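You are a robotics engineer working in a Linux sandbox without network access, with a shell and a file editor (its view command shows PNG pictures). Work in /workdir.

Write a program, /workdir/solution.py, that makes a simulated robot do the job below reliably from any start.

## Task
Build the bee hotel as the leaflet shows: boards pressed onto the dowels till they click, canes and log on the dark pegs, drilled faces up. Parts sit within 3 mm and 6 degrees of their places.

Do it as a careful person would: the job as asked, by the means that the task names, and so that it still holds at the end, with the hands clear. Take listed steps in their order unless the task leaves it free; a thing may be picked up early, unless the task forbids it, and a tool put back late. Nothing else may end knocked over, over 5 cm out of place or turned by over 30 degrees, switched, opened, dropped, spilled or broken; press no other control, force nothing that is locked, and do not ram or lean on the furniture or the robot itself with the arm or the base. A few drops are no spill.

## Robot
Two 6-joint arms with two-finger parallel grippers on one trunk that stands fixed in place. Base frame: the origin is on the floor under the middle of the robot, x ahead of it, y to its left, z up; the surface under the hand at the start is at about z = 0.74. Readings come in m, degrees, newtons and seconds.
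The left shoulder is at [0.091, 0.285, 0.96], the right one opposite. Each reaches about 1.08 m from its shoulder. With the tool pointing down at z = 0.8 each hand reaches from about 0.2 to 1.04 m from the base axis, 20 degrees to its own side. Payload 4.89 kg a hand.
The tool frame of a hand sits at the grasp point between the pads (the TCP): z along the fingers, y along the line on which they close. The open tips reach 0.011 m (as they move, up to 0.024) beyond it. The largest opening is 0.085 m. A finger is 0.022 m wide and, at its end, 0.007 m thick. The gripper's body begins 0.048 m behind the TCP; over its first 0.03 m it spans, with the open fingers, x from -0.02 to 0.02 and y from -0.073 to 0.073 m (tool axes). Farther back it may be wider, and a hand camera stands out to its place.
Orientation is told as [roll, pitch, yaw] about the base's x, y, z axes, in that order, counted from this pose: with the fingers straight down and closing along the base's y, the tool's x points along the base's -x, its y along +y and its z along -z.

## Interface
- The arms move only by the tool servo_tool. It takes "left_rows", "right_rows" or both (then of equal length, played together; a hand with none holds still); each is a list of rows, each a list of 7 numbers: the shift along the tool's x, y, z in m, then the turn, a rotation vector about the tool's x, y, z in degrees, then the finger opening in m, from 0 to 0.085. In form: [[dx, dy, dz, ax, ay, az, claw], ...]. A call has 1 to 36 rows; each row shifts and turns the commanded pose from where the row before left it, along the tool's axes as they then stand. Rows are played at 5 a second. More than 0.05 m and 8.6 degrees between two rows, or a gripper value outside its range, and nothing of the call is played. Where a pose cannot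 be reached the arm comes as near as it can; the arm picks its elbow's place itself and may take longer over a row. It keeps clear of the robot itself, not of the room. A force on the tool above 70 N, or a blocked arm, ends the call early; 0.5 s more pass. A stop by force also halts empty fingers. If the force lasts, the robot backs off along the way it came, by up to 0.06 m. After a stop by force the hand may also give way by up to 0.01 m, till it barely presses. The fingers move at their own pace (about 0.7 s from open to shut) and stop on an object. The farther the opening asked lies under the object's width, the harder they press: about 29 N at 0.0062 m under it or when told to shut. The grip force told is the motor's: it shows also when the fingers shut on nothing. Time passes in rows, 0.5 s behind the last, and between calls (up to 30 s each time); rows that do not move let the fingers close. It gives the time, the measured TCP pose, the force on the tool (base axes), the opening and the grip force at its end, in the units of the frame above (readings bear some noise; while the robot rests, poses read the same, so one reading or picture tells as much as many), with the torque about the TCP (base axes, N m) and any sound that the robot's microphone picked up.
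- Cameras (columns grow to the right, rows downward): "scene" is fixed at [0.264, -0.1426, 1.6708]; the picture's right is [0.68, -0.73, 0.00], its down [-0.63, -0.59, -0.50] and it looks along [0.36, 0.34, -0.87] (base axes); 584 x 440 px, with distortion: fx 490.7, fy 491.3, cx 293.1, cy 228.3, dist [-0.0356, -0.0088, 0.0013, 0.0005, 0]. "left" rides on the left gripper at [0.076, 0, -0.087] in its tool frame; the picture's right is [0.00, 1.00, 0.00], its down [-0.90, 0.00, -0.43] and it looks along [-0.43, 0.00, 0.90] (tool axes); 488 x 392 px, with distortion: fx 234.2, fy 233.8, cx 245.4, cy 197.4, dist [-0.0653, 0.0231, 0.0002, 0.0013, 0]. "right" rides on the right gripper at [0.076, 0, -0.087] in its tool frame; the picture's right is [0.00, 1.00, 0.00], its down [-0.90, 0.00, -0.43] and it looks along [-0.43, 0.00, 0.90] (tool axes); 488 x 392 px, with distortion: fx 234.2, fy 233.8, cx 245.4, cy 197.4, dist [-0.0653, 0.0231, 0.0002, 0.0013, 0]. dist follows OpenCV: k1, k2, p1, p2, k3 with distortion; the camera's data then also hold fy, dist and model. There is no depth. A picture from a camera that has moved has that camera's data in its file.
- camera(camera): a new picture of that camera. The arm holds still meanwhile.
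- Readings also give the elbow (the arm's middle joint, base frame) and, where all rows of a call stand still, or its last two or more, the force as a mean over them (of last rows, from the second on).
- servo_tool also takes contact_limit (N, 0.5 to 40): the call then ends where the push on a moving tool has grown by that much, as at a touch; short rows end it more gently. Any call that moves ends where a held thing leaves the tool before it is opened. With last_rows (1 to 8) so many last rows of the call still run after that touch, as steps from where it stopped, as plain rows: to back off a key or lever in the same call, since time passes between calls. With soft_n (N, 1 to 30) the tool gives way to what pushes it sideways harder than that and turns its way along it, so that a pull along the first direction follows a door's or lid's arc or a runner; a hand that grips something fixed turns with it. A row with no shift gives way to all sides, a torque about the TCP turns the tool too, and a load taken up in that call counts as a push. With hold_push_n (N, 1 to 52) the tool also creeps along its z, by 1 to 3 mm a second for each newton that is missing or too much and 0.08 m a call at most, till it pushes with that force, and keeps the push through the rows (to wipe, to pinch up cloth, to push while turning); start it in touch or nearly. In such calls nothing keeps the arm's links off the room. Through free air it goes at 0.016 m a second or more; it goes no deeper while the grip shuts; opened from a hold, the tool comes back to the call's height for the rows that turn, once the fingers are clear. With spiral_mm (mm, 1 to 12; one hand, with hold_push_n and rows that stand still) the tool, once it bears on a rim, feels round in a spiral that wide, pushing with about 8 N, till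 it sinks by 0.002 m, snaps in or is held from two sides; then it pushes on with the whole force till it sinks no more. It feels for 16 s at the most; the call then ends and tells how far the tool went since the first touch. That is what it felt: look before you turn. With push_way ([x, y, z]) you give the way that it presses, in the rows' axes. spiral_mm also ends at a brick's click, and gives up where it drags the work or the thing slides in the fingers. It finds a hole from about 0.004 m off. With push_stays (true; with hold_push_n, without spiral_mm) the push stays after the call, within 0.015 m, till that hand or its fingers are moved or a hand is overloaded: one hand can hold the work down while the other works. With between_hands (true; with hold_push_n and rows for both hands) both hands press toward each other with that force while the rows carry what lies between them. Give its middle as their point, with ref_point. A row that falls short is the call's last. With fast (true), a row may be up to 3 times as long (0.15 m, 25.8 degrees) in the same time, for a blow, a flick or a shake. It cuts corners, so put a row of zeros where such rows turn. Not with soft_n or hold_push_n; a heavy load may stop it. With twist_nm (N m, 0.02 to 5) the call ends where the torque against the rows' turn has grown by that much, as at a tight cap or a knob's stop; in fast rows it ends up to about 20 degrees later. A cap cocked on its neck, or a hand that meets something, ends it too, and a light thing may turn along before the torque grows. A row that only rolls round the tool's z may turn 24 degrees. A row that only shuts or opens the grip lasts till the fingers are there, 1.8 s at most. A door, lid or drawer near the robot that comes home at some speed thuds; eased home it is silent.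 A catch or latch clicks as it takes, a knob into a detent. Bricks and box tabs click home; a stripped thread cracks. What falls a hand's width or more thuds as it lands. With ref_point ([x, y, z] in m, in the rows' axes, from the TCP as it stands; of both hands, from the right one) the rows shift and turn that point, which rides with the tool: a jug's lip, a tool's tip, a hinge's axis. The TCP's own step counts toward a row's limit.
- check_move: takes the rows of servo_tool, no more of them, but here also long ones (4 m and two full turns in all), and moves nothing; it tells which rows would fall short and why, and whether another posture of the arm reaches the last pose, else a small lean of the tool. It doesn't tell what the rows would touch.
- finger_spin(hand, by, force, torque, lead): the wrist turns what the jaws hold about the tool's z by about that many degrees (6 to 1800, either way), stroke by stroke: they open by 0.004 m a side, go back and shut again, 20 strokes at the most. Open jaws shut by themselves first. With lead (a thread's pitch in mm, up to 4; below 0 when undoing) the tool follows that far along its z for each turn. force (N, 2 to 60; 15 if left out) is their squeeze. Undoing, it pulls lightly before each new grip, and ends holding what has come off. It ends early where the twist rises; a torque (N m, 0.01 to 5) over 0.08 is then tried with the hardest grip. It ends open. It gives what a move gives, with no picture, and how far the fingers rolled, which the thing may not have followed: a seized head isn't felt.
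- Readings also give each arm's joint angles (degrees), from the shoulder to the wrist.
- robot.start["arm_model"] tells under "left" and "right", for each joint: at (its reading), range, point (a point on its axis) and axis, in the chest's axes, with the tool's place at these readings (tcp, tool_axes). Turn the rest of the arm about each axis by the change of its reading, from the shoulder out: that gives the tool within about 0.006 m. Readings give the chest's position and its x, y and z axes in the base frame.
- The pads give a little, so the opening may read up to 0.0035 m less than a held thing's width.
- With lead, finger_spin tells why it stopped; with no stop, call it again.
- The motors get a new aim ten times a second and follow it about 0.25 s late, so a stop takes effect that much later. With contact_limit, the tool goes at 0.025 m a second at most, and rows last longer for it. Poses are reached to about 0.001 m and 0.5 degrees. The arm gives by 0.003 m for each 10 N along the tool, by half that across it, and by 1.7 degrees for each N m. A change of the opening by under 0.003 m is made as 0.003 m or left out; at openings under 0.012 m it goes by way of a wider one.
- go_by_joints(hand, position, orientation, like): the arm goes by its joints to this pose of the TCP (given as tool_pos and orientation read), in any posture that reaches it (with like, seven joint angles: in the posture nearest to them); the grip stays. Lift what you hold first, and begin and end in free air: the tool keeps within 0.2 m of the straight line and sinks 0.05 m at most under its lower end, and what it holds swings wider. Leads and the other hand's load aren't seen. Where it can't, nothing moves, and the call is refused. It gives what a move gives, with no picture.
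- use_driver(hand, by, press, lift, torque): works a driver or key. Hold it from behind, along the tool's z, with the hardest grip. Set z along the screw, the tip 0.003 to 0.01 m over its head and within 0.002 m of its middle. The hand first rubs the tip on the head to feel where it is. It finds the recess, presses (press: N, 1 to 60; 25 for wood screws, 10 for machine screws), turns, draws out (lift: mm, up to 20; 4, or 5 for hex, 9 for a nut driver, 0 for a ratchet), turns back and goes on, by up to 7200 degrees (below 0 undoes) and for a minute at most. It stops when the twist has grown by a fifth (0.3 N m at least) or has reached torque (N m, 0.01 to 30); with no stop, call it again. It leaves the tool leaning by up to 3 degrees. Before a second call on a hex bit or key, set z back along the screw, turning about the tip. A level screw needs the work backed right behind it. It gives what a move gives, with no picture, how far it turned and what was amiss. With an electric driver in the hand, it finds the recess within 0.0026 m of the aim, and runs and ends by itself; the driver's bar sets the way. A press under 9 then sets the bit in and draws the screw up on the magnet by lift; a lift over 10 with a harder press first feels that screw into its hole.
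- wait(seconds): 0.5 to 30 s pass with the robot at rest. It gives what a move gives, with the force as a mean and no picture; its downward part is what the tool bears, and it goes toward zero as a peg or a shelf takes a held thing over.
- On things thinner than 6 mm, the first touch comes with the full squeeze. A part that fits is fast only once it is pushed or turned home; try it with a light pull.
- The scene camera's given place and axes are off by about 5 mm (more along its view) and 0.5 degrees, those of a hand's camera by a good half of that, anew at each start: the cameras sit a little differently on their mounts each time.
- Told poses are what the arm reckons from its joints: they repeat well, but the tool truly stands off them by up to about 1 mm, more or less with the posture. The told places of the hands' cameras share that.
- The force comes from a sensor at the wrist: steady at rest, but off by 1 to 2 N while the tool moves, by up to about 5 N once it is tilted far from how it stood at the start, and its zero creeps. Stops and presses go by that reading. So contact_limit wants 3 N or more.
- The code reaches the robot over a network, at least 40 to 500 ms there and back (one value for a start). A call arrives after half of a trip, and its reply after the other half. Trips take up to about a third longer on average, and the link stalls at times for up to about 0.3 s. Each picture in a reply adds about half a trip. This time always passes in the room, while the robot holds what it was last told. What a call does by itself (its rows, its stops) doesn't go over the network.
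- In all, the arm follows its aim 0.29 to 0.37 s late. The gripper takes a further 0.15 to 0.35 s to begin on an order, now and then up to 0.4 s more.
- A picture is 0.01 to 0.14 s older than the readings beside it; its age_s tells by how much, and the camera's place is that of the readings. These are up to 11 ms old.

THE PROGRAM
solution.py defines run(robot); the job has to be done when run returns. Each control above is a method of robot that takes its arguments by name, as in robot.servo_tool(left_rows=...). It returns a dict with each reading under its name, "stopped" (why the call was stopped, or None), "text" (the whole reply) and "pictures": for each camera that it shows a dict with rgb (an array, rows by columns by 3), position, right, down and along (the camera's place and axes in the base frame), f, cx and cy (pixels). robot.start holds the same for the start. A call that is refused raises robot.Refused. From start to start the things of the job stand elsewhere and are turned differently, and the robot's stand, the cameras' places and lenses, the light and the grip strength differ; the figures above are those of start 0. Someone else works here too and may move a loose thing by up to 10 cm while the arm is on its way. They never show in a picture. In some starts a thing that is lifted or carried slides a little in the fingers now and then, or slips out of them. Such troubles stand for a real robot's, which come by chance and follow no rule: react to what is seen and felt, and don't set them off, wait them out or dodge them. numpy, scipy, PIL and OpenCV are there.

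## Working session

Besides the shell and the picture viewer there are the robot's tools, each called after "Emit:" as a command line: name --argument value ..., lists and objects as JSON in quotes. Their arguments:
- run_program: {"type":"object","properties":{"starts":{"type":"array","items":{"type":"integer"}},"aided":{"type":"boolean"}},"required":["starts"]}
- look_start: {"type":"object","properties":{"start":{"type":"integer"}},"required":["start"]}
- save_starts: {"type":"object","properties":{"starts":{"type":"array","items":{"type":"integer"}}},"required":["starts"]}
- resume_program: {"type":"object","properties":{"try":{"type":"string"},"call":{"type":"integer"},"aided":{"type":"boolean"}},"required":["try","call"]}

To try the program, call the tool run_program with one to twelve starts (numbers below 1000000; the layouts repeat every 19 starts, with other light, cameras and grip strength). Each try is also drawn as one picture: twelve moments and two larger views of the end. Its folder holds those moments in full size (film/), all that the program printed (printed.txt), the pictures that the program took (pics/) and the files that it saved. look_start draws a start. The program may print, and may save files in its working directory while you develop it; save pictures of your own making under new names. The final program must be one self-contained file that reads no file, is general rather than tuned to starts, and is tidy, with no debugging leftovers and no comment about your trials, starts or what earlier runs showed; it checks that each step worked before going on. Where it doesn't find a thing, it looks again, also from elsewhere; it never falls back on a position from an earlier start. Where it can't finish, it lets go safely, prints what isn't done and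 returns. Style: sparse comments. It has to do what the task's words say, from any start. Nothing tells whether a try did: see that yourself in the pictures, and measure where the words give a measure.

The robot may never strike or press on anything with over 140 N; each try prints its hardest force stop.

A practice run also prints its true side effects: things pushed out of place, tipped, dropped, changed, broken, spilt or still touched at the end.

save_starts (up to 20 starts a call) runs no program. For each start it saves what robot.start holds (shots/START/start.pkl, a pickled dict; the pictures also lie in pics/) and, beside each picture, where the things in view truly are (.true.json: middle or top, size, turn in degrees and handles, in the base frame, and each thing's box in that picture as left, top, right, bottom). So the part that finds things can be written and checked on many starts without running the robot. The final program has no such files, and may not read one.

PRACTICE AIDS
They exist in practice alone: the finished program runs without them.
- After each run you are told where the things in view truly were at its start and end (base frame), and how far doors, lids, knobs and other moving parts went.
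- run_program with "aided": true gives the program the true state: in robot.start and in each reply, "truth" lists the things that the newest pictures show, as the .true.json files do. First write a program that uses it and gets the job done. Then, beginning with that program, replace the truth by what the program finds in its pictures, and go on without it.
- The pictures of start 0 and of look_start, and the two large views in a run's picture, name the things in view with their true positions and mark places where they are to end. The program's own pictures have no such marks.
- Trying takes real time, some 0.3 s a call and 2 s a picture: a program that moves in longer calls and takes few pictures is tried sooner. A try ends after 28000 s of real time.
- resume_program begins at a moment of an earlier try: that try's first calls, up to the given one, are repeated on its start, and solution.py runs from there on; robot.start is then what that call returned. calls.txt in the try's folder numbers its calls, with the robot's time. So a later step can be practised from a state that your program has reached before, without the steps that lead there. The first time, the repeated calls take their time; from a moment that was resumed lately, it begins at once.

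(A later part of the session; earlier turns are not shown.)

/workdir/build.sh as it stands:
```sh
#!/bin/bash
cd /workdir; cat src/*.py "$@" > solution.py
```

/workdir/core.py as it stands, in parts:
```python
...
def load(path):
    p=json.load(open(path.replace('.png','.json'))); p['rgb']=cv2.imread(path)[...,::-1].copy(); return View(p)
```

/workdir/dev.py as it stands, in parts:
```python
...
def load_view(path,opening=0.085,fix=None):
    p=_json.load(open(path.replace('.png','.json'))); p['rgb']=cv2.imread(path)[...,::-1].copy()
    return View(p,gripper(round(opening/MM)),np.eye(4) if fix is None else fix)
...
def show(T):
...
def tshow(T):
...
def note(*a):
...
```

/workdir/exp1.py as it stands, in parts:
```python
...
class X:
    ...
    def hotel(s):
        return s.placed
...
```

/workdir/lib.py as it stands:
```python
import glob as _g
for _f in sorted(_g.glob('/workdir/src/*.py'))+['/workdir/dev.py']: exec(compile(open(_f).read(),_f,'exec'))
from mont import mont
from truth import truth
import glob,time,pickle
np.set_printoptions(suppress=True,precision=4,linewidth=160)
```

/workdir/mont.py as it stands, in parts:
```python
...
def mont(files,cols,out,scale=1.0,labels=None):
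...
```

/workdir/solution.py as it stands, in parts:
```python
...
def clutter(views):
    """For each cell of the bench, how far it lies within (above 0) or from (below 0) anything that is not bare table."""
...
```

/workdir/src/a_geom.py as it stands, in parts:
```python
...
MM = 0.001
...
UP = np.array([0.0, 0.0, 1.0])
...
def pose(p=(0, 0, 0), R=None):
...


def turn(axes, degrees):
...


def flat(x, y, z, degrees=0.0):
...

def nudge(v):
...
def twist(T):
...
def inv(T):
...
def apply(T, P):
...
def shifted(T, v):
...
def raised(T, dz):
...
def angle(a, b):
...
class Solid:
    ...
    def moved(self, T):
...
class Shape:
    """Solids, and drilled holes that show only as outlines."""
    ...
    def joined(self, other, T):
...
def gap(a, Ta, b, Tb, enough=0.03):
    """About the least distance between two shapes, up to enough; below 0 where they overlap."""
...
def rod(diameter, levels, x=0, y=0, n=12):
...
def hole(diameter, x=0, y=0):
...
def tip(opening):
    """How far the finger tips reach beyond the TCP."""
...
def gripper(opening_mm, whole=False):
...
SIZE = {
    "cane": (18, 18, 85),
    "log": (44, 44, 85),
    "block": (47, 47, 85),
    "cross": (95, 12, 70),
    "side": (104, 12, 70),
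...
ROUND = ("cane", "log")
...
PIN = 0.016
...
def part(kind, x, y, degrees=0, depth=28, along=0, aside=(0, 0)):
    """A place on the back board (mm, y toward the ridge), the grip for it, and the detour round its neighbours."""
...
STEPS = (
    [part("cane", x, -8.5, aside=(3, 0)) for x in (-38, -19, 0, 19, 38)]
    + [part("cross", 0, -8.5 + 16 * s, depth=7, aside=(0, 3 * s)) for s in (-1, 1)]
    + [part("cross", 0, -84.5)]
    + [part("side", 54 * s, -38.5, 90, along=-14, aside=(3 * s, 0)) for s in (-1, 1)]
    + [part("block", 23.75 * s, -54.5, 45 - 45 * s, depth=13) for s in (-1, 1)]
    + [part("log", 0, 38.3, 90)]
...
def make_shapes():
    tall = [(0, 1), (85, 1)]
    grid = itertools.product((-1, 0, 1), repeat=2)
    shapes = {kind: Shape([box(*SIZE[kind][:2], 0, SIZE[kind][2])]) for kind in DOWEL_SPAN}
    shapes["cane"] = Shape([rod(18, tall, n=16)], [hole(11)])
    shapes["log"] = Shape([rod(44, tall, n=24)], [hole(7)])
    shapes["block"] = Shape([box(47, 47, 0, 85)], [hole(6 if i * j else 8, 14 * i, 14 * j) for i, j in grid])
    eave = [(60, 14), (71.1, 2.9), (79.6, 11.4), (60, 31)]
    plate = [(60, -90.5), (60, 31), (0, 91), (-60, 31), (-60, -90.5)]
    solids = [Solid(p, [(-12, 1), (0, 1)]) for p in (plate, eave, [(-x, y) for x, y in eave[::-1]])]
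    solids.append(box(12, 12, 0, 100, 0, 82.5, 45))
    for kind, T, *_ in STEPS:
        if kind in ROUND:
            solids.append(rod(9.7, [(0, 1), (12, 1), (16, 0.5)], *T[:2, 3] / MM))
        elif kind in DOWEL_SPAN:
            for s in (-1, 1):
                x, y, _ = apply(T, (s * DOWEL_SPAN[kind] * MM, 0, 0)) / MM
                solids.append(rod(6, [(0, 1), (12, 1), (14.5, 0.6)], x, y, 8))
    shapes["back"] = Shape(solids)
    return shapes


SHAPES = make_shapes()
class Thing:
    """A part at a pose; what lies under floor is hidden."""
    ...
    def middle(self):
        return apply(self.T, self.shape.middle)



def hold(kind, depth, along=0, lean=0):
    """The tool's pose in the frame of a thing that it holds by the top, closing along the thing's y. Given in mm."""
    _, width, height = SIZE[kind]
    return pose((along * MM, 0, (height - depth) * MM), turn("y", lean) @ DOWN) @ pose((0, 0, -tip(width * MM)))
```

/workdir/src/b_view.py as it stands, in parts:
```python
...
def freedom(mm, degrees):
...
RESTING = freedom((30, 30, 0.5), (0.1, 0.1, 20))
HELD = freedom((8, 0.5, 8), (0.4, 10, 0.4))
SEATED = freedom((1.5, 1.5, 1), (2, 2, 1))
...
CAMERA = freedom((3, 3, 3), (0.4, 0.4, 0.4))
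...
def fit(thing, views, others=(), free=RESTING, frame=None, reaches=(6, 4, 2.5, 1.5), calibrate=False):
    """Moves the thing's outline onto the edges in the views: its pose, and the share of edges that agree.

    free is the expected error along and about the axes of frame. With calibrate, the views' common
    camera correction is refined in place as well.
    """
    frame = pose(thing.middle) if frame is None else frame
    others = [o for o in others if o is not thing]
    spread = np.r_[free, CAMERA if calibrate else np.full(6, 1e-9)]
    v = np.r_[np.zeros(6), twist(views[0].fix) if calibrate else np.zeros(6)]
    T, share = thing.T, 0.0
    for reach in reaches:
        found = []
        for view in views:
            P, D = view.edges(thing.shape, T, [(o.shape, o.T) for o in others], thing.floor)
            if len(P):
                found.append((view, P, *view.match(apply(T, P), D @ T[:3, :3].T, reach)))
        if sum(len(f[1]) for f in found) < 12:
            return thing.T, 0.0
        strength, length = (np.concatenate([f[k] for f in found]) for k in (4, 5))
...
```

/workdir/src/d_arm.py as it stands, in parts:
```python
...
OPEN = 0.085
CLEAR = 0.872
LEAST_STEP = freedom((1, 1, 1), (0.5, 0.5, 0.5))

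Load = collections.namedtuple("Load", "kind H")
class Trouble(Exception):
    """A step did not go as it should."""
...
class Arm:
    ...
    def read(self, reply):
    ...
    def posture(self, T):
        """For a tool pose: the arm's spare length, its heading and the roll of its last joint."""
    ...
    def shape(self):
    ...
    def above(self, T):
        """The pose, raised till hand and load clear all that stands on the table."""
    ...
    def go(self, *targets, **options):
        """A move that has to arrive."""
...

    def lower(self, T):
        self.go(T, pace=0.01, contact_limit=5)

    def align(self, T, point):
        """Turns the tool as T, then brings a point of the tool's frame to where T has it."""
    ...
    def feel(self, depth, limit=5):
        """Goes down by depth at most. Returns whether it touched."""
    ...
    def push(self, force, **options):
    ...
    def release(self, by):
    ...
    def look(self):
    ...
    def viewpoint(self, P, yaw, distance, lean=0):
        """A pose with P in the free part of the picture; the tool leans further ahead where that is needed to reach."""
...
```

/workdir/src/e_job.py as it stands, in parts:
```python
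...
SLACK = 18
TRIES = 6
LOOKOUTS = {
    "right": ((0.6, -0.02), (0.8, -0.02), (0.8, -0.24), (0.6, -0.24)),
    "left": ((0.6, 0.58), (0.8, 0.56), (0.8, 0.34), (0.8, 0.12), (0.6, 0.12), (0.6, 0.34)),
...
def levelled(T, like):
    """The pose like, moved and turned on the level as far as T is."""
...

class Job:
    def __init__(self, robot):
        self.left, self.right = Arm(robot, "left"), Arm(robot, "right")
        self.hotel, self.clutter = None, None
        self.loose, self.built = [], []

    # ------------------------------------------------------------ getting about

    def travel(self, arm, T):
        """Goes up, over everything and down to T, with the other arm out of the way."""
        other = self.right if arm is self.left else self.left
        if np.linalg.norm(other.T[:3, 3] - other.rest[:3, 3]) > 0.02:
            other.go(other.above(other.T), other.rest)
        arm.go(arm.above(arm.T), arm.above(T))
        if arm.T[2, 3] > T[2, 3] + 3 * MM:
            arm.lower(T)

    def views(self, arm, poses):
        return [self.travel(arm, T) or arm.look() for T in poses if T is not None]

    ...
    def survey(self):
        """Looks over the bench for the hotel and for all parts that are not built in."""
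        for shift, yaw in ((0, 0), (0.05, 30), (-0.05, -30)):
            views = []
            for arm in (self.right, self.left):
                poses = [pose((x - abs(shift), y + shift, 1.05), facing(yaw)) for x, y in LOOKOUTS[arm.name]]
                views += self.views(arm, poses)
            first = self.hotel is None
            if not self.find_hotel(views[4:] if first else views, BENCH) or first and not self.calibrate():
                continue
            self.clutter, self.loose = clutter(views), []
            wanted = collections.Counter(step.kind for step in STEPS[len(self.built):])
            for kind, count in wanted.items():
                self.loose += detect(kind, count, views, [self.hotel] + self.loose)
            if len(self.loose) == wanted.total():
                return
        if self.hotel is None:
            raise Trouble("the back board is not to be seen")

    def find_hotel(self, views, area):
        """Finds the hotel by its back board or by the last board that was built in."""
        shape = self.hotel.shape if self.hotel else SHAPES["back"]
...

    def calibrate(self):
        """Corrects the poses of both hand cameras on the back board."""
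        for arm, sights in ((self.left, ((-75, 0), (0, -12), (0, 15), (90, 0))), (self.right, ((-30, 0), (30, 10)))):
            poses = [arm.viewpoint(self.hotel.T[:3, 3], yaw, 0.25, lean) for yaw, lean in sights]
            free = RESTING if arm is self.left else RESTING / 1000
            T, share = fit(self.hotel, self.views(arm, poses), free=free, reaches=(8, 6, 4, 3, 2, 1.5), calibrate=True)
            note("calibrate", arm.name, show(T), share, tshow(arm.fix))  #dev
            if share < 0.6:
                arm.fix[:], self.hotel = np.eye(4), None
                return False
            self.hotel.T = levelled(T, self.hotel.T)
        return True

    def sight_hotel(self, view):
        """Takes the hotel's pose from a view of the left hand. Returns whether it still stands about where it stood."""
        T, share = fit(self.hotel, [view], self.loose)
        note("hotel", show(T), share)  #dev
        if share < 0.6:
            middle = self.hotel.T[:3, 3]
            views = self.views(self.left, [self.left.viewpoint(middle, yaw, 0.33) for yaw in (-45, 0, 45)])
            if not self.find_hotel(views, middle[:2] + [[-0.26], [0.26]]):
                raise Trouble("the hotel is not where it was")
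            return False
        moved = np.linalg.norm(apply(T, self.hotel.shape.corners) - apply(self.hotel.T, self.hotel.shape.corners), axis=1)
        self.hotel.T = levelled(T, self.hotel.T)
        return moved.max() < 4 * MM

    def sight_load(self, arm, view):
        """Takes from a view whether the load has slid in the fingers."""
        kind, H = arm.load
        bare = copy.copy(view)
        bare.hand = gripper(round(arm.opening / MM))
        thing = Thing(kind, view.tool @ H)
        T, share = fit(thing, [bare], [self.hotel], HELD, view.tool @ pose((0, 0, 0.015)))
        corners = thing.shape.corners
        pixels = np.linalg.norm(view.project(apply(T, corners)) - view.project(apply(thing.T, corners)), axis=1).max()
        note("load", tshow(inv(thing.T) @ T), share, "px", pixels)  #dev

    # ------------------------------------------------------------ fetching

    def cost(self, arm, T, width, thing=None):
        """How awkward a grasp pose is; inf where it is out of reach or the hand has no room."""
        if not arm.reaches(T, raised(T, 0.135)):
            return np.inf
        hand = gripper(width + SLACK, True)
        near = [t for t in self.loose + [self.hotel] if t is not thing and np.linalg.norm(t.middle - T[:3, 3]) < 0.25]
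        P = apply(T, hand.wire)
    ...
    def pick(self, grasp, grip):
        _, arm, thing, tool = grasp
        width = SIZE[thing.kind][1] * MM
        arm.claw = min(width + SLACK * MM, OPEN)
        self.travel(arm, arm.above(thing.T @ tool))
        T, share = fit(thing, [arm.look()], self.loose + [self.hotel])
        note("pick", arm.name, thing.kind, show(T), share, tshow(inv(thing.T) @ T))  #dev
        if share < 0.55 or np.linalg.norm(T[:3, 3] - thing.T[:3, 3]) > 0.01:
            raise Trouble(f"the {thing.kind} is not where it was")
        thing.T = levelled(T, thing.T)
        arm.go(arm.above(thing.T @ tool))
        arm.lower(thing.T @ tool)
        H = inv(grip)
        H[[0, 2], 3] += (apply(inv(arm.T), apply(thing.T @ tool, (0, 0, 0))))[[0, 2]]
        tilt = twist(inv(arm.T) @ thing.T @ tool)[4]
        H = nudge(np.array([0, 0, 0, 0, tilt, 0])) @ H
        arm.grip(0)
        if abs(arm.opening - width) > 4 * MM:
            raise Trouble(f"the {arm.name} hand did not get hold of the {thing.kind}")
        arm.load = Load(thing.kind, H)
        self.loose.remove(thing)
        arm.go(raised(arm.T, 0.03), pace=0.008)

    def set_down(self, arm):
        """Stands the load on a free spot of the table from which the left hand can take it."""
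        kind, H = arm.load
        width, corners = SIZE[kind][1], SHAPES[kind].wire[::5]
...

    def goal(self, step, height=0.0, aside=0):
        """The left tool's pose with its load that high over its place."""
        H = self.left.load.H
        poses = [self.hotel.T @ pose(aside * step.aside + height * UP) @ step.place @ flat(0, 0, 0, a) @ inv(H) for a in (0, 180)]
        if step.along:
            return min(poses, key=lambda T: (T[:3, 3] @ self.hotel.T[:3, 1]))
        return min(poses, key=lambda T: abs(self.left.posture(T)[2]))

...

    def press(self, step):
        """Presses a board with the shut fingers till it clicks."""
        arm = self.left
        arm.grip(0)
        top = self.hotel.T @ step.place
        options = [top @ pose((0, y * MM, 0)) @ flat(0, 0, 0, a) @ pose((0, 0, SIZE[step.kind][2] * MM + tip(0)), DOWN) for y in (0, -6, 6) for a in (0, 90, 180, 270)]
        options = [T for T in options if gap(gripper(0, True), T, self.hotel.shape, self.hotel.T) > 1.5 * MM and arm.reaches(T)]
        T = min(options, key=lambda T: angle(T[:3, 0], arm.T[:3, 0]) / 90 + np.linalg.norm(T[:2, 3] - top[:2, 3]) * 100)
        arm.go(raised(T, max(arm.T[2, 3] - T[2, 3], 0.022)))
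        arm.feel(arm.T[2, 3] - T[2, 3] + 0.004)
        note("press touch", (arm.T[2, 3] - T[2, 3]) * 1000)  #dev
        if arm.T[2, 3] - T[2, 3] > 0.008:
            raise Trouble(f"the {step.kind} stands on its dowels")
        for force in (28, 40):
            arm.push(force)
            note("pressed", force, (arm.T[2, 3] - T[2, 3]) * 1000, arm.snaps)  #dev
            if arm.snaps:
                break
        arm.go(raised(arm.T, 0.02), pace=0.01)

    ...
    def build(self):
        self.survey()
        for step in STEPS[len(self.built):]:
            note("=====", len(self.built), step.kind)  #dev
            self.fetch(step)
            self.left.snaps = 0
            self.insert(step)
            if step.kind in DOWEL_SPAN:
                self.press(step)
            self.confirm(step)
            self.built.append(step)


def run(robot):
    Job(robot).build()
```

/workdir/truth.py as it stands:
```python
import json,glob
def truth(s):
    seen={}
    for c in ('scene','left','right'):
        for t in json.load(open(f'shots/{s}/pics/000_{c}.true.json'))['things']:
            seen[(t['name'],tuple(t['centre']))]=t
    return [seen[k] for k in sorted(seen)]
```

```bash
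cd /workdir && python3 - <<'E'
import re
p='src/a_geom.py'; s=open(p).read()
s=s.replace('''Shape([rod(18, tall, n=16)], [hole(11)])''','''Shape([rod(16.6, tall, n=16)], [hole(10)])''')
s=s.replace('''[part("cross", 0, -8.5 + 16 * s, depth=7, aside=(0, 3 * s)) for s in (-1, 1)]''','''[part("cross", 0, -8.5 + 16 * s, depth=7, aside=(0, 3 * s)) for s in (-1, 1)]''')
s=s.replace('''45 - 45 * s, depth=13) for s''','''45 - 45 * s, depth=13, aside=(3, 0)) for s''')
s=s.replace('''        return apply(self.T, self.shape.middle)



''','''        return apply(self.T, self.shape.middle)

    @property
    def upright(self):
        return self.T[2, 2] > 0.9


''')
open(p,'w').write(s)
p='src/b_view.py'; s=open(p).read()
s=s.replace('''HELD = freedom((8, 0.5, 8), (0.4, 10, 0.4))''','''HELD = freedom((1, 0.3, 1), (1.5, 1, 0.3))
SLID = freedom((8, 0.3, 8), (1, 10, 0.3))''')
s=s.replace('''    spread = np.r_[free, CAMERA if calibrate else np.full(6, 1e-9)]
''','''    spread = np.r_[free, CAMERA if calibrate else np.full(6, 1e-9)]
    if thing.kind in ROUND and thing.upright:
        spread[5] = 1e-9
''')
open(p,'w').write(s)

p='src/e_job.py'; s=open(p).read()
a=s.index('    def travel('); b=s.index('    def views(')
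s=s[:a]+'''    def travel(self, arm, T):
        """Goes up, over everything and down to T, with the other arm and the leaflet out of the way."""
        other = self.right if arm is self.left else self.left
        if np.linalg.norm(other.T[:3, 3] - other.rest[:3, 3]) > 0.02:
            other.fly(other.rest)
        arm.fly(arm.above(T))
        if arm.T[2, 3] > T[2, 3] + 3 * MM:
            arm.lower(T)

'''+s[b:]
a=s.index('    def sight_load('); b=s.index('    # ------------------------------------------------------------ fetching')
s=s[:a]+'''    def sight_load(self, arm, view, fresh=False):
        """Takes from a view how a fresh load sits in the fingers, or that it has slid. Returns whether it has."""
        kind, H = arm.load
        bare = copy.copy(view)
        bare.hand = gripper(round(arm.opening / MM))
        thing = Thing(kind, view.tool @ H)
        pads = view.tool @ pose((0, 0, tip(arm.opening)))
        T, share = fit(thing, [bare], [self.hotel], HELD, pads, (4, 2.5, 1.5))
        T_slid, share_slid = fit(thing, [bare], [self.hotel], SLID, pads, (16, 10, 6, 4, 2.5, 1.5))
        slid = share_slid > max(share + 0.12, 0.55) and apart(thing.shape, thing.T, T_slid) > 2 * MM
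        note("load", tshow(inv(thing.T) @ T), share, tshow(inv(thing.T) @ T_slid), share_slid, "SLID" * int(slid), true_load(arm, thing))  #dev
        if slid or fresh and kind not in ROUND:
            arm.load = Load(kind, inv(view.tool) @ (T_slid if slid else T))
        return slid

'''+s[b:]
s=s.replace('''        moved = np.linalg.norm(apply(T, self.hotel.shape.corners) - apply(self.hotel.T, self.hotel.shape.corners), axis=1)
        self.hotel.T = levelled(T, self.hotel.T)
        return moved.max() < 4 * MM
''','''        moved = apart(self.hotel.shape, self.hotel.T, T)
        self.hotel.T = levelled(T, self.hotel.T)
        return moved < 4 * MM
''')
s=s.replace('''class Job:''','''def apart(shape, A, B):
    return np.linalg.norm(apply(A, shape.corners) - apply(B, shape.corners), axis=1).max()


class Job:''')
s=s.replace('''        H = inv(grip)
        H[[0, 2], 3] += (apply(inv(arm.T), apply(thing.T @ tool, (0, 0, 0))))[[0, 2]]
        tilt = twist(inv(arm.T) @ thing.T @ tool)[4]
        H = nudge(np.array([0, 0, 0, 0, tilt, 0])) @ H
''','''        H = nudge(twist(inv(arm.T) @ thing.T @ tool) * [1, 0, 1, 0, 1, 0]) @ inv(grip)
''')
s=s.replace('''        arm.go(raised(arm.T, 0.03), pace=0.008)

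    def set_down''','''        arm.go(raised(arm.T, 0.03), pace=0.008)
        arm.go(arm.above(arm.T))
        self.sight_load(arm, arm.look(), fresh=True)

    def set_down''')
a=s.index('    def goal('); b=s.index('    def press(')
s=s[:a]+'''    def goal(self, step, height=0.0, aside=0.0, change=np.eye(4)):
        """The left tool's pose with its load that high over its place."""
        H = self.left.load.H
        poses = [self.hotel.T @ pose(aside * step.aside + height * UP) @ change @ step.place @ flat(0, 0, 0, a) @ inv(H) for a in (0, 180)]
        if step.along:
            return min(poses, key=lambda T: (T[:3, 3] @ self.hotel.T[:3, 1]))
        return min(poses, key=lambda T: abs(self.left.posture(T)[2]))

    def height(self):
        """How high the left hand's load is over the back board."""
        return (self.left.T @ self.left.load.H)[2, 3] - self.hotel.T[2, 3]

    def approach(self, step, height):
        """Brings the load down to that height beside its place, looking at it and at the hotel on the way."""
        arm = self.left
        for _ in range(TRIES):
            self.travel(arm, arm.above(self.goal(step, 0, 1)))
            view = arm.look()
            if self.sight_load(arm, view) or not self.sight_hotel(view):
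                continue
            arm.go(arm.above(self.goal(step, 0, 1)))
            arm.lower(self.goal(step, height, 1))
            view = arm.look()
            if not self.sight_load(arm, view) and self.sight_hotel(view):
                return
        raise Trouble("the hotel does not stand still")

    def tip_in(self, step):
        """Dips one lower edge of a block into the frame, sets it against the floor board and rights the block."""
        arm, first = self.left, step.place[0, 3] < 0

        def tipped(x, y, z, degrees):
            edge = pose(np.array([x, FLOOR_FACE + y, z]) * MM, turn("x", degrees))
            return self.goal(step, change=edge @ pose((0, 0.0235 - step.place[1, 3], 0)))

        x = 3 if first else -1.5
        arm.go(tipped(3, 3, 75, 7), pace=0.008)
        arm.align(tipped(x, 3, 73, 7), arm.load.H[:3, 3])
        arm.go(tipped(x, 3, 66, 7), pace=0.004, contact_limit=6)
        arm.go(*[tipped(x, -0.5 - k / 2, 66, 7 - 1.75 * k) for k in range(5)], pace=0.004)
        note("tipped", arm.force)  #dev
        arm.go(tipped(x, -2.5, 50, 0), pace=0.004, contact_limit=8)
        arm.go(tipped(-1.5 if first else -1, -2, 30, 0), pace=0.004, contact_limit=8)

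    def insert(self, step):
        arm = self.left
        hand = gripper(SIZE[step.kind][1] + 5, True)
        free = next(z for z in np.arange(0, 0.05, MM) if gap(hand, self.goal(step, z), self.hotel.shape, self.hotel.T) > 0.9 * MM)
        entry = 0.074 if step.kind == "block" else max(free, PIN + 0.003)
        self.approach(step, entry + 0.002)
        if step.kind == "block":
            self.tip_in(step)
        else:
            arm.align(self.goal(step, entry, -0.15 if free > PIN else 0), arm.load.H[:3, 3])
            note("aligned", tshow(inv(self.goal(step, entry) @ arm.load.H) @ arm.T @ arm.load.H), "free", free)  #dev
        if free < PIN:
            end = free if free else -0.003
            touched = arm.feel(self.height() - end, 6)
            note("felt", touched, self.height() * 1000, arm.force)  #dev
            if self.height() > free + 0.008:
                arm.push(10, spiral_mm=3)
                note("spiral", self.height() * 1000, arm.force)  #dev
                if self.height() > free + 0.008:
                    arm.feel(self.height() - end, 8)
                    note("felt", touched, self.height() * 1000, arm.force)  #dev
            if self.height() > free + 0.008:
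                raise Trouble(f"the {step.kind} does not go in")
        arm.release(0.005)
        arm.go(raised(arm.T, (step.depth + 5) * MM), pace=0.008)

'''+s[b:]
s=s.replace('TRIES = 6\n','TRIES = 6\nFLOOR_FACE = -78.5\n')
s=s.replace('''        self.survey()
        for step in STEPS[len(self.built):]:
''','''        if self.hotel is None:
            self.survey()
        for step in STEPS[len(self.built):]:
            checkpoint(self)  #dev
''')
s=s.replace('''    Job(robot).build()''','''    robot = Spy(robot)  #dev
    job = Job(robot)
    restore(job)  #dev
    job.build()''')
open(p,'w').write(s)

p='src/d_arm.py'; s=open(p).read()
s=s.replace('''    def lower(self, T):''','''    def fly(self, T):
        """Goes up and over to T; long ways and turns are made in front of the leaflet."""
        way = [self.above(self.T), T]
        if np.linalg.norm((T - self.T)[:2, 3]) > 0.08 or angle(T[:3, 0], self.T[:3, 0]) > 20:
            way[1:1] = [shifted(W, (min(LANE - W[0, 3], 0), 0, 0)) for W in way]
        self.go(*way)

    def lower(self, T):''')
s=s.replace('CLEAR = 0.872\n','CLEAR = 0.872\nLANE = 0.78\n')
open(p,'w').write(s)

open('dev.py','a').write('''
import pickle as _pickle, os as _os
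RESUME=None
class Spy:
    calls=0; truth=None
    def __init__(s,r): s._r=r; s.start=r.start; s.Refused=r.Refused
    def __getattr__(s,n):
        f=getattr(s._r,n)
        def g(**k):
            Spy.calls+=1; o=f(**k)
            if n=='camera': Spy.truth=o.get('truth'); Spy.pic=Spy.calls
            return o
        return g
def true_load(arm,thing):
    if not Spy.truth: return ''
    c=[t for t in Spy.truth if thing.kind in t['name']]
    if not c: return ''
    t=min(c,key=lambda t:np.linalg.norm(t['centre']-thing.middle))
    d=(t['centre']-thing.middle)@thing.T[:3,:3]*1000
    return 'true %s tilt %s'%(np.round(d,1),t['tilt']) if np.linalg.norm(d)<40 else ''
def checkpoint(job):
    st=dict(calls=Spy.calls,hotel=job.hotel.T,n=len(job.built),loose=[(t.kind,t.T,t.floor) for t in job.loose],clutter=job.clutter.astype(np.float16),fix=(job.left.fix,job.right.fix),claw=job.left.claw)
    _pickle.dump(st,open('state_%02d.pkl'%len(job.built),'wb')); print('checkpoint',len(job.built),'call',Spy.calls)
def restore(job):
    if not RESUME: return
    st=_pickle.load(open(RESUME,'rb')); Spy.calls=st['calls']
    job.built=list(STEPS[:st['n']]); sh=SHAPES['back']
    for s in job.built: sh=sh.joined(SHAPES[s.kind],s.place)
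    job.hotel=Thing('back',st['hotel'],shape=sh); job.loose=[Thing(*t) for t in st['loose']]; job.clutter=st['clutter'].astype(np.float32)
    job.left.fix[:],job.right.fix[:]=st['fix']; job.left.claw=st['claw']
''')
E
./build.sh dev.py; python3 -c "import ast;ast.parse(open('solution.py').read())"
```

```text
(no output)
```

Emit:
run_program --starts '[0]' --aided true

```text
start 0: the program crashed; ended at 226 s after 100 calls; force stops 0; side effects: none; picture: runs/015_start0/film.png
truly, at the start (base frame, m): back board middle [0.677, 0.279, 0.796], turned -78.0 degrees; cross board middle [0.701, 0.496, 0.783], turned -108.0 degrees; cross board middle [0.758, 0.478, 0.783], turned -108.0 degrees; cross board middle [0.815, 0.459, 0.783], turned -108.0 degrees; side board middle [0.723, 0.13, 0.783], turned -85.0 degrees; roof board middle [0.576, 0.649, 0.798], turned -108.0 degrees; side board middle [0.728, 0.07, 0.783], turned -85.0 degrees; roof board middle [0.639, 0.629, 0.798], turned -108.0 degrees; drilled block middle [0.831, 0.256, 0.782], turned -16.0 degrees; drilled block middle [0.516, 0.133, 0.782], turned -164.0 degrees; drilled log middle [0.592, 0.094, 0.782], turned -152.0 degrees; bamboo cane middle [0.617, -0.03, 0.794], turned -99.0 degrees; bamboo cane middle [0.61, -0.078, 0.794], turned -99.0 degrees; bamboo cane middle [0.603, -0.125, 0.794], turned -99.0 degrees; bamboo cane middle [0.665, -0.037, 0.794], turned -99.0 degrees; bamboo cane middle [0.658, -0.085, 0.794], turned -99.0 degrees
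truly, at the end (base frame, m): back board middle [0.678, 0.28, 0.796], turned -79.0 degrees; cross board middle [0.758, 0.478, 0.783], turned -108.0 degrees; cross board middle [0.815, 0.459, 0.783], turned -108.0 degrees; side board middle [0.723, 0.13, 0.783], turned -85.0 degrees; roof board middle [0.576, 0.649, 0.798], turned -108.0 degrees; side board middle [0.728, 0.07, 0.783], turned -85.0 degrees; roof board middle [0.639, 0.629, 0.798], turned -108.0 degrees; drilled block middle [0.831, 0.256, 0.782], turned -16.0 degrees; drilled block middle [0.516, 0.133, 0.782], turned -164.0 degrees; drilled log middle [0.592, 0.094, 0.782], turned -152.0 degrees; bamboo cane middle [0.617, -0.03, 0.794], turned -99.0 degrees; bamboo cane middle [0.61, -0.078, 0.794], turned -99.0 degrees; bamboo cane middle [0.661, 0.316, 0.795], turned 155.0 degrees; bamboo cane middle [0.665, -0.037, 0.794], turned -99.0 degrees; bamboo cane middle [0.658, -0.085, 0.794], turned -99.0 degrees; bamboo cane middle [0.65, -0.132, 0.794], turned -99.0 degrees
ck [506.2 -288.9 740.0 | 0.03 0.00 89.17] 0.07 0.293
    candidate log [591.4 94.6 739.6 | -0.01 0.03 -0.00] 0.407 0.771
    candidate log [645.4 313.5 740.0 | 0.00 0.00 0.00] 0.072 0.367
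    candidate log [923.6 376.0 739.9 | -0.00 -0.00 0.00] 0.072 0.434
    candidate log [1099.8 303.8 739.9 | -0.01 -0.00 0.00] 0.065 0.397
    candidate roof [577.0 649.5 747.7 | -0.02 -0.00 72.57] 0.629 0.979
    candidate roof [639.7 629.7 747.6 | -0.05 0.00 72.41] 0.628 0.994
    candidate roof [764.3 -314.9 747.8 | -0.02 0.01 93.62] 0.205 0.357
    candidate roof [763.1 -373.2 748.0 | -0.01 0.00 87.77] 0.197 0.405
    candidate roof [762.9 -352.3 747.9 | -0.02 -0.00 89.04] 0.19 0.425
checkpoint 0 call 78
    ===== 0 cane
    pick left cane [603.1 -124.3 752.1 | -0.02 0.02 -0.00] 0.914 [-0.98 3.65 0.38 | -0.00 0.01 0.00]
    load [-1.18 -0.32 1.35 | -0.34 0.29 -0.00] 0.822 [-3.51 -0.24 7.52 | -0.10 -1.33 -0.00] 0.785  true [-1.6 -0.6  0.8] tilt 0
    load [-0.92 0.35 1.56 | 0.26 0.06 0.00] 0.91 [-1.38 0.34 2.44 | 0.27 -0.14 0.00] 0.915  true [ 0.4 -0.7  1.3] tilt 0
    hotel [677.3 280.0 751.9 | 0.02 -0.01 -78.38] 0.93
    load [-1.18 0.08 1.45 | 0.04 0.27 0.00] 0.858 [-1.56 0.07 2.39 | 0.05 -0.02 0.00] 0.843  true [-0.1 -0.7  0.9] tilt 0
    hotel [677.4 280.0 751.8 | 0.02 -0.01 -78.43] 0.895
    aligned [0.23 -0.04 0.35 | 0.10 0.03 0.13] free 0.0
      > 215.4 left ["stopped in row 6 (left hand): the force on the tool changed by as much as was asked; the commanded pose now lies on the row's line, as far along as the tool got"]
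    felt True -0.55 [-0.1 -0.5  0.4]
    hotel [677.7 280.7 751.7 | 0.04 -0.10 -78.80] 0.913
    confirm [-0.33 0.32 0.61 | 0.27 -0.33 0.00] 0.91
checkpoint 1 call 98
    ===== 1 cane
    pick left cane [715.3 -46.1 751.0 | -0.03 -0.02 0.00] 0.351 [0.63 2.29 0.01 | -0.00 -0.00 -0.00]
Traceback (most recent call last):
  File "solution.py", line 1089, in run
    job.build()
    ~~~~~~~~~^^
  File "solution.py", line 1076, in build
    self.fetch(step)
    ~~~~~~~~~~^^^^^^
  File "solution.py", line 953, in fetch
    return self.pick(direct[0], grip)
           ~~~~~~~~~^^^^^^^^^^^^^^^^^
  File "solution.py", line 897, in pick
    raise Trouble(f"the {thing.kind} is not where it was")
<run_path>.Trouble: the cane is not where it was
```

```bash
cd /workdir && grep -E "candidate cane|calibrate|find_hotel" runs/015_start0/printed.txt; python3 -c "
from mont import mont
import glob
f=sorted(glob.glob('runs/015_start0/pics/*.png'))
print([x[-13:] for x in f])
mont([f[-1]]+[x for x in f if 'right' in x][1:3],3,'tmp/m.png',1.0)"
```

```text
    find_hotel [0.87, 0.4, 0.37, 0.36]
    calibrate left [677.5 280.1 751.5 | -0.00 -0.01 -78.41] 0.912 [-0.14 -0.16 -2.75 | 0.19 0.06 0.29]
    calibrate right [677.4 280.0 752.0 | -0.00 -0.00 -78.41] 0.759 [2.38 -0.86 0.52 | -0.40 -0.52 0.09]
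    candidate cane [715.0 -46.9 751.8 | -0.03 0.00 -0.00] 0.209 0.673
    candidate cane [604.6 -127.0 751.9 | -0.02 -0.00 0.00] 0.207 0.727
    candidate cane [619.3 -32.2 751.8 | -0.00 0.01 -0.00] 0.206 0.588
    candidate cane [611.8 -79.6 751.9 | -0.02 0.01 -0.00] 0.205 0.59
    candidate cane [665.9 -38.1 751.9 | -0.02 0.01 -0.00] 0.201 0.371
    candidate cane [658.5 -86.1 751.7 | -0.01 0.02 -0.00] 0.196 0.459
    candidate cane [651.7 -132.7 751.7 | -0.02 -0.01 0.00] 0.192 0.46
    candidate cane [595.8 -112.9 752.0 | 0.01 0.00 0.00] 0.077 0.427
    candidate cane [590.5 -147.5 752.0 | 0.00 -0.01 -0.00] 0.052 0.417
    candidate cane [601.9 -31.4 751.9 | -0.01 -0.00 0.00] 0.049 0.496
    find_hotel [0.67, 0.39, 0.36, 0.35]
    candidate cane [666.8 -38.8 752.0 | -0.02 0.01 -0.00] 0.249 0.636
    candidate cane [619.5 -30.9 751.8 | -0.01 -0.01 0.00] 0.242 0.647
    candidate cane [604.7 -126.0 752.0 | -0.01 0.01 -0.00] 0.242 0.627
    candidate cane [651.7 -133.9 752.1 | -0.02 0.01 -0.00] 0.238 0.749
    candidate cane [714.1 -45.9 752.0 | -0.02 -0.00 0.00] 0.226 0.603
    candidate cane [612.2 -78.6 751.9 | -0.01 0.00 -0.00] 0.22 0.67
    candidate cane [659.3 -86.7 752.1 | -0.03 -0.01 0.00] 0.211 0.672
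    candidate cane [660.5 -148.5 751.8 | 0.00 -0.02 -0.00] 0.061 0.485
    candidate cane [625.1 -149.0 752.0 | -0.01 0.00 -0.00] 0.055 0.416
    candidate cane [582.2 -144.1 751.9 | 0.00 -0.00 -0.00] 0.041 0.377
    find_hotel [0.83, 0.43, 0.37, 0.37]
    candidate cane [604.1 -127.9 751.8 | -0.02 0.02 -0.00] 0.195 0.597
    candidate cane [610.9 -80.6 751.8 | -0.01 0.04 -0.00] 0.186 0.56
    candidate cane [714.7 -48.3 751.0 | -0.02 -0.02 0.00] 0.18 0.62
    candidate cane [617.7 -32.2 752.1 | -0.01 0.03 -0.00] 0.176 0.526
    candidate cane [651.7 -135.5 751.7 | -0.02 -0.03 0.00] 0.174 0.578
    candidate cane [665.9 -40.1 751.8 | -0.03 0.01 -0.00] 0.172 0.517
    candidate cane [659.0 -88.2 751.4 | -0.02 -0.02 0.00] 0.158 0.677
    candidate cane [586.6 -118.8 751.9 | -0.01 0.02 -0.00] 0.026 0.398
    candidate cane [659.8 -158.9 752.0 | 0.01 0.01 0.00] 0.024 0.28
    candidate cane [810.9 265.4 752.0 | -0.01 0.00 -0.00] 0.023 0.486
['/000_left.png', '000_right.png', '000_scene.png', '003_right.png', '006_right.png', '008_right.png', '011_right.png', '/015_left.png', '/017_left.png', '/020_left.png', '/022_left.png', '/025_left.png', '/027_left.png', '/030_left.png', '/032_left.png', '/035_left.png', '/037_left.png', '042_right.png', '044_right.png', '047_right.png', '049_right.png', '052_right.png', '054_right.png', '/058_left.png', '/060_left.png', '/063_left.png', '/065_left.png', '/067_left.png', '/070_left.png', '074_right.png', '076_right.png', '079_right.png', '081_right.png', '/084_left.png', '/087_left.png', '/089_left.png', '/091_left.png', '/093_left.png', '/096_left.png', '/099_left.png', '/105_left.png', '/108_left.png', '/111_left.png', '/119_left.png', '/121_left.png']
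```

View /workdir/tmp/m.png

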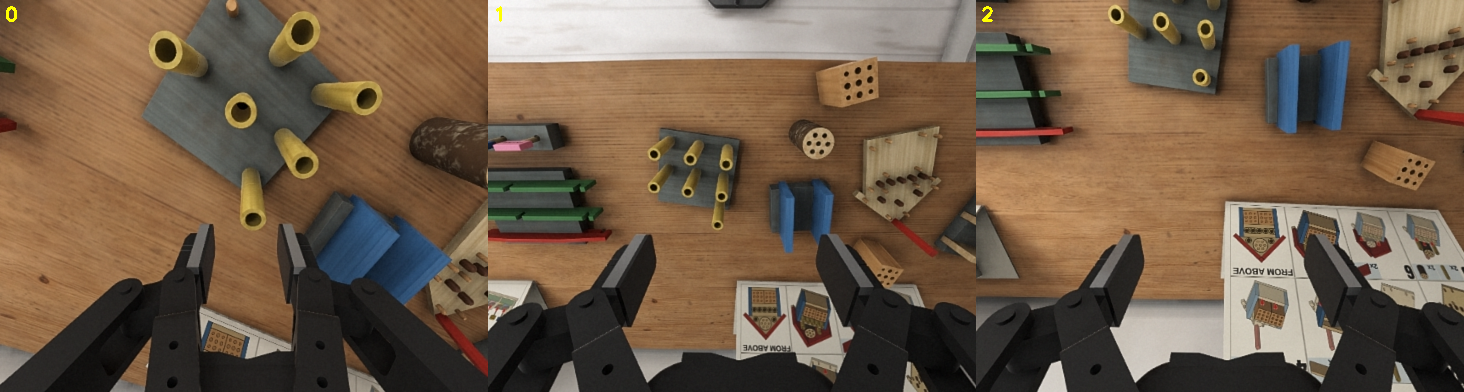

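```bash
cd /workdir && cat > t11.py <<'E'
from lib import *
d='runs/015_start0/pics/'
Lf=nudge(np.r_[np.array([-0.14,-0.16,-2.75])*MM,np.radians([0.19,0.06,0.29])])
hotel=Thing('back',flat(0.6774,0.280,0.752,-78.41))
canes=[(0.617,-0.03),(0.61,-0.078),(0.603,-0.125),(0.665,-0.037),(0.658,-0.085),(0.65,-0.132)]
for names in (['042','044'],['042','044','003','006','008','011'],['003','006','008','011']):
    fix=np.eye(4)
    vs=[load_view(d+n+'_right.png',fix=fix) for n in names]
    T,s=fit(hotel,vs,free=RESTING/1000,reaches=(8,6,4,3,2,1.5),calibrate=True)
    print(names,tshow(fix),round(s,2))
    sv=[load_view(d+n+'_right.png',fix=fix) for n in ('003','006','008','011')]+[load_view(d+n+'_left.png',fix=Lf) for n in ('015','017','020','022','025','027')]
    for D in (16.6,17.2,18):
      out=[]
      for c in canes:
        t=Thing('cane',flat(*c,0.752),0.752,Shape([rod(D,[(0,1),(85,1)],n=16)],[hole(10)]))
        T,s=fit(t,sv,reaches=(4,3,2)); out.append('(%.1f %.1f %.2f)'%(*(T[:2,3]-c)*1e3,s))
      print(D,*out)
v=load_view(d+'121_left.png',0.036,Lf)
for D in (16.6,17.2,18):
  for c in canes[3:5]+[(0.713,-0.045)]:
    t=Thing('cane',flat(*c,0.752),0.752,Shape([rod(D,[(0,1),(85,1)],n=16)],[hole(10)]))
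    t0=time.time();T,s=fit(t,[v]); print(D,show(T),round(s,2),round(time.time()-t0,3))
E
python3 t11.py
```

```text
['042', '044'] [2.21 -0.69 0.53 | -0.36 -0.49 0.08] 0.77
16.6 (1.6 -2.0 0.57) (1.5 -1.5 0.53) (1.5 -1.9 0.74) (-0.3 -1.3 0.51) (0.3 -1.0 0.49) (0.8 -0.0 0.56)
17.2 (1.8 -2.0 0.57) (1.8 -1.6 0.64) (1.7 -1.9 0.76) (-0.4 -1.3 0.51) (0.7 -0.6 0.47) (0.8 0.0 0.47)
18 (1.7 -2.1 0.58) (2.0 -1.9 0.73) (1.9 -2.0 0.74) (0.3 -1.4 0.45) (1.0 -0.9 0.48) (0.8 0.2 0.41)
['042', '044', '003', '006', '008', '011'] [-0.86 2.93 0.55 | 0.49 0.25 0.02] 0.79
16.6 (0.4 -0.1 0.81) (0.0 0.2 0.90) (0.2 -0.1 0.85) (-0.3 -0.3 0.81) (-0.4 -0.0 0.84) (0.3 -0.2 0.80)
17.2 (0.3 -0.2 0.85) (0.1 0.2 0.86) (0.3 -0.2 0.78) (-0.3 -0.4 0.85) (-0.3 0.0 0.87) (0.5 -0.3 0.80)
18 (0.2 -0.3 0.89) (0.1 0.2 0.87) (0.3 -0.2 0.70) (-0.3 -0.4 0.86) (-0.2 0.1 0.84) (0.6 -0.4 0.72)
['003', '006', '008', '011'] [0.89 0.76 0.03 | 0.28 0.07 0.12] 0.92
16.6 (0.0 0.3 0.85) (-0.6 0.8 0.93) (-0.6 0.6 0.86) (-0.6 0.4 0.85) (-0.7 0.8 0.89) (-0.1 0.6 0.86)
17.2 (-0.0 0.3 0.91) (-0.4 0.8 0.91) (-0.6 0.4 0.87) (-0.6 0.4 0.91) (-0.7 0.9 0.88) (-0.1 0.6 0.88)
18 (-0.1 0.3 0.92) (-0.3 0.8 0.94) (-0.6 0.3 0.83) (-0.6 0.4 0.88) (-0.8 1.0 0.86) (0.0 0.5 0.79)
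16.6 [665.1 -36.4 752.4 | -0.01 -0.00 0.00] 0.74 0.016
16.6 [657.8 -83.7 752.4 | -0.00 0.01 -0.00] 0.76 0.017
16.6 [712.4 -43.8 752.3 | -0.01 0.00 -0.00] 0.93 0.016
17.2 [665.0 -36.4 752.2 | -0.01 0.01 -0.00] 0.91 0.016
17.2 [657.8 -83.9 752.3 | -0.00 0.01 -0.00] 0.95 0.017
17.2 [712.5 -43.8 752.1 | 0.00 0.01 0.00] 0.96 0.016
18 [665.0 -36.3 751.7 | 0.01 0.00 0.00] 0.86 0.016
18 [657.7 -83.9 751.8 | 0.00 -0.01 -0.00] 0.96 0.017
18 [712.7 -43.5 751.7 | 0.01 0.01 0.00] 0.9 0.016
```

```bash
cd /workdir && python3 - <<'E'
p='src/a_geom.py'; s=open(p).read()
s=s.replace('rod(16.6,','rod(17,')
open(p,'w').write(s)
p='src/b_view.py'; s=open(p).read()
s+='''

def refit(thing, views, others=()):
    """The best fit of a resting thing from several starts round its pose."""
    fits = []
    for x, y in itertools.product((0, -3, 3), repeat=2):
        start = Thing(thing.kind, shifted(thing.T, (x * MM, y * MM, 0)), thing.floor, thing.shape)
        fits.append(fit(start, views, [o for o in others if o is not thing]))
        if fits[-1][1] > 0.8:
            break
    return max(fits, key=lambda f: f[1])
'''
open(p,'w').write(s)
p='src/e_job.py'; s=open(p).read()
s=s.replace('''T, share = fit(thing, [arm.look()], self.loose + [self.hotel])''','''T, share = refit(thing, [arm.look()], self.loose + [self.hotel])''')
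s=s.replace('''T, share = fit(self.hotel, [view], self.loose)''','''T, share = refit(self.hotel, [view], self.loose)''')
a=s.index('    def calibrate('); b=s.index('    def sight_hotel(')
s=s[:a]+'''    def calibrate(self, right_views):
        """Corrects the poses of both hand cameras on the back board."""
        sights = [self.left.viewpoint(self.hotel.T[:3, 3], yaw, 0.25, lean) for yaw, lean in ((-75, 0), (0, -12), (0, 15), (90, 0))]
        for arm, views, free in ((self.left, self.views(self.left, sights), RESTING), (self.right, right_views, RESTING / 1000)):
            T, share = fit(self.hotel, views, free=free, reaches=(8, 6, 4, 3, 2, 1.5), calibrate=True)
            note("calibrate", arm.name, show(T), share, tshow(arm.fix))  #dev
            if share > 0.6:
                self.hotel.T = levelled(T, self.hotel.T)
                continue
            arm.fix[:] = np.eye(4)
            if arm is self.left:
                self.hotel = None
                return False
        return True

'''+s[b:]
s=s.replace('not self.calibrate():','not self.calibrate(views[:4]):')
open(p,'w').write(s)
E
./build.sh dev.py
```

```text
(no output)
```

Emit:
run_program --starts '[0]' --aided true

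```text
start 0: the program crashed; ended at 305 s after 159 calls; force stops 0; side effects: none; picture: runs/016_start0/film.png
truly, at the start (base frame, m): back board middle [0.677, 0.279, 0.796], turned -78.0 degrees; cross board middle [0.701, 0.496, 0.783], turned -108.0 degrees; cross board middle [0.758, 0.478, 0.783], turned -108.0 degrees; cross board middle [0.815, 0.459, 0.783], turned -108.0 degrees; side board middle [0.723, 0.13, 0.783], turned -85.0 degrees; roof board middle [0.576, 0.649, 0.798], turned -108.0 degrees; side board middle [0.728, 0.07, 0.783], turned -85.0 degrees; roof board middle [0.639, 0.629, 0.798], turned -108.0 degrees; drilled block middle [0.831, 0.256, 0.782], turned -16.0 degrees; drilled block middle [0.516, 0.133, 0.782], turned -164.0 degrees; drilled log middle [0.592, 0.094, 0.782], turned -152.0 degrees; bamboo cane middle [0.617, -0.03, 0.794], turned -99.0 degrees; bamboo cane middle [0.61, -0.078, 0.794], turned -99.0 degrees; bamboo cane middle [0.603, -0.125, 0.794], turned -99.0 degrees; bamboo cane middle [0.665, -0.037, 0.794], turned -99.0 degrees; bamboo cane middle [0.658, -0.085, 0.794], turned -99.0 degrees
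truly, at the end (base frame, m): back board middle [0.678, 0.281, 0.796], turned -79.0 degrees; cross board middle [0.7, 0.497, 0.783], turned -108.0 degrees; cross board middle [0.758, 0.478, 0.783], turned -108.0 degrees; cross board middle [0.815, 0.459, 0.783], turned -108.0 degrees; side board middle [0.723, 0.13, 0.783], turned -85.0 degrees; roof board middle [0.576, 0.649, 0.798], turned -108.0 degrees; side board middle [0.728, 0.07, 0.783], turned -85.0 degrees; roof board middle [0.639, 0.629, 0.798], turned -108.0 degrees; drilled block middle [0.831, 0.256, 0.782], turned -16.0 degrees; drilled block middle [0.516, 0.133, 0.782], turned -164.0 degrees; drilled log middle [0.592, 0.094, 0.782], turned -152.0 degrees; bamboo cane middle [0.662, 0.317, 0.795], turned -134.0 degrees; bamboo cane middle [0.677, 0.243, 0.795], turned -147.0 degrees; bamboo cane middle [0.666, 0.298, 0.795], turned 153.0 degrees; bamboo cane middle [0.665, -0.037, 0.794], turned -99.0 degrees; bamboo cane middle [0.658, -0.085, 0.794], turned -99.0 degrees
asked; the commanded pose now lies on the row's line, as far along as the tool got"]
    felt True 0.497 [-0.5 -0.7  1. ]
    hotel [678.1 281.7 751.3 | -0.08 -0.13 -78.88] 0.907
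    confirm [-0.01 0.20 -0.02 | 0.25 -0.51 -0.00] 0.981
checkpoint 4 call 134
    ===== 4 cane
    pick left cane [610.1 -76.8 752.3 | -0.02 0.04 -0.00] 0.943 [0.56 1.27 0.24 | -0.00 0.01 0.00]
    load [0.23 -0.92 0.01 | -0.69 0.11 0.00] 0.871 [0.55 -0.94 -0.85 | -0.69 0.48 0.00] 0.893  true [ 0.4 -1.1  1. ] tilt 0
    load [-0.23 -0.28 0.77 | -0.19 0.11 0.00] 0.984 [-7.69 -0.08 3.45 | -0.02 3.64 0.00] 0.707  true [ 1.2 -1.   0.4] tilt 0
    hotel [678.2 281.5 751.6 | -0.08 -0.10 -78.84] 0.907
    load [0.53 0.27 0.57 | 0.21 -0.33 -0.00] 0.942 [0.40 0.17 0.87 | 0.15 -0.44 -0.00] 0.942  true [ 1.4 -0.9  0.9] tilt 0
    hotel [678.4 281.9 751.2 | -0.11 -0.10 -78.87] 0.859
    aligned [0.26 -0.41 0.07 | 0.10 0.51 0.07] free 0.0
      > 285.7 left ["stopped in row 6 (left hand): the force on the tool changed by as much as was asked; the commanded pose now lies on the row's line, as far along as the tool got"]
    felt True 0.273 [ 0.1 -0.3  0.9]
    hotel [678.2 281.7 751.2 | -0.09 -0.14 -78.89] 0.896
    confirm [-0.28 -0.30 0.18 | -0.08 -0.31 0.00] 0.958
checkpoint 5 call 153
    ===== 5 cross
    pick left cross [701.4 497.1 747.4 | -0.02 0.01 71.66] 0.948 [1.08 0.11 -0.07 | -0.00 0.02 -0.26]
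      > 305.0 left ['stopped in row 4 (left hand): the held thing left the tool; the commanded pose is now the measured one']
Traceback (most recent call last):
  File "solution.py", line 1102, in run
    job.build()
    ~~~~~~~~~^^
  File "solution.py", line 1089, in build
    self.fetch(step)
    ~~~~~~~~~~^^^^^^
  File "solution.py", line 966, in fetch
    return self.pick(direct[0], grip)
           ~~~~~~~~~^^^^^^^^^^^^^^^^^
  File "solution.py", line 920, in pick
    arm.go(raised(arm.T, 0.03), pace=0.008)
    ~~~~~~^^^^^^^^^^^^^^^^^^^^^^^^^^^^^^^^^
  File "solution.py", line 687, in go
    stopped = self.move(*targets, **options)
  File "solution.py", line 680, in move
    stopped = self.play(rows[first:first + 36], **options)
  File "solution.py", line 662, in play
    raise Trouble(f"the {kind} left the {self.name} hand")
<run_path>.Trouble: the cross left the left hand
```

```bash
cd /workdir; tail -5 runs/016_start0/calls.txt; grep -E "calibrate|aligned|felt|confirm" runs/016_start0/printed.txt; ls runs/016_start0 runs/016_start0/film; python3 -c "
from mont import mont
import glob
f=sorted(glob.glob('runs/016_start0/film/*.png'))
g=sorted(glob.glob('runs/016_start0/pics/*.png'))
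mont([f[-1],g[-1]],2,'tmp/m.png',1.0)"
```

```text
155 297.0 s camera
156 298.1 s servo_tool
157 301.5 s servo_tool
158 303.3 s servo_tool
159 305.0 s servo_tool
    calibrate left [677.5 279.8 751.3 | -0.02 -0.02 -78.46] 0.914 [-0.10 -0.30 -2.37 | 0.17 -0.00 0.31]
    calibrate right [677.5 279.8 752.0 | 0.00 -0.00 -78.46] 0.909 [0.40 1.46 -0.64 | 0.29 0.03 0.10]
    aligned [-0.43 -0.15 0.40 | 0.20 0.67 -0.01] free 0.0
    felt True 0.094 [0.2 0.1 0.6]
    confirm [-0.44 0.26 -0.37 | 0.04 -0.09 -0.00] 0.951
    aligned [0.77 0.13 -0.47 | 0.40 0.42 -0.11] free 0.0
    felt True 0.327 [0.3 0.  0.6]
    confirm [0.04 0.44 -0.08 | 0.10 -0.37 0.00] 0.973
    aligned [-0.13 -0.11 0.14 | 0.20 0.10 -0.07] free 0.0
    felt True -0.155 [-0.2 -0.5  0. ]
    confirm [-0.06 -0.48 -0.12 | -0.51 -0.32 -0.00] 0.866
    aligned [-0.78 -0.92 -0.50 | 0.10 -0.11 0.01] free 0.0
    felt True 0.497 [-0.5 -0.7  1. ]
    confirm [-0.01 0.20 -0.02 | 0.25 -0.51 -0.00] 0.981
    aligned [0.26 -0.41 0.07 | 0.10 0.51 0.07] free 0.0
    felt True 0.273 [ 0.1 -0.3  0.9]
    confirm [-0.28 -0.30 0.18 | -0.08 -0.31 0.00] 0.958
runs/016_start0:
calls.txt
film
film.png
pics
printed.txt
solution.py
state_00.pkl
state_01.pkl
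state_02.pkl
state_03.pkl
state_04.pkl
state_05.pkl

runs/016_start0/film:
00_0s.png
01_18s.png
02_30s.png
03_70s.png
04_87s.png
05_124s.png
06_140s.png
07_169s.png
08_200s.png
09_241s.png
10_269s.png
11_305s.png
```

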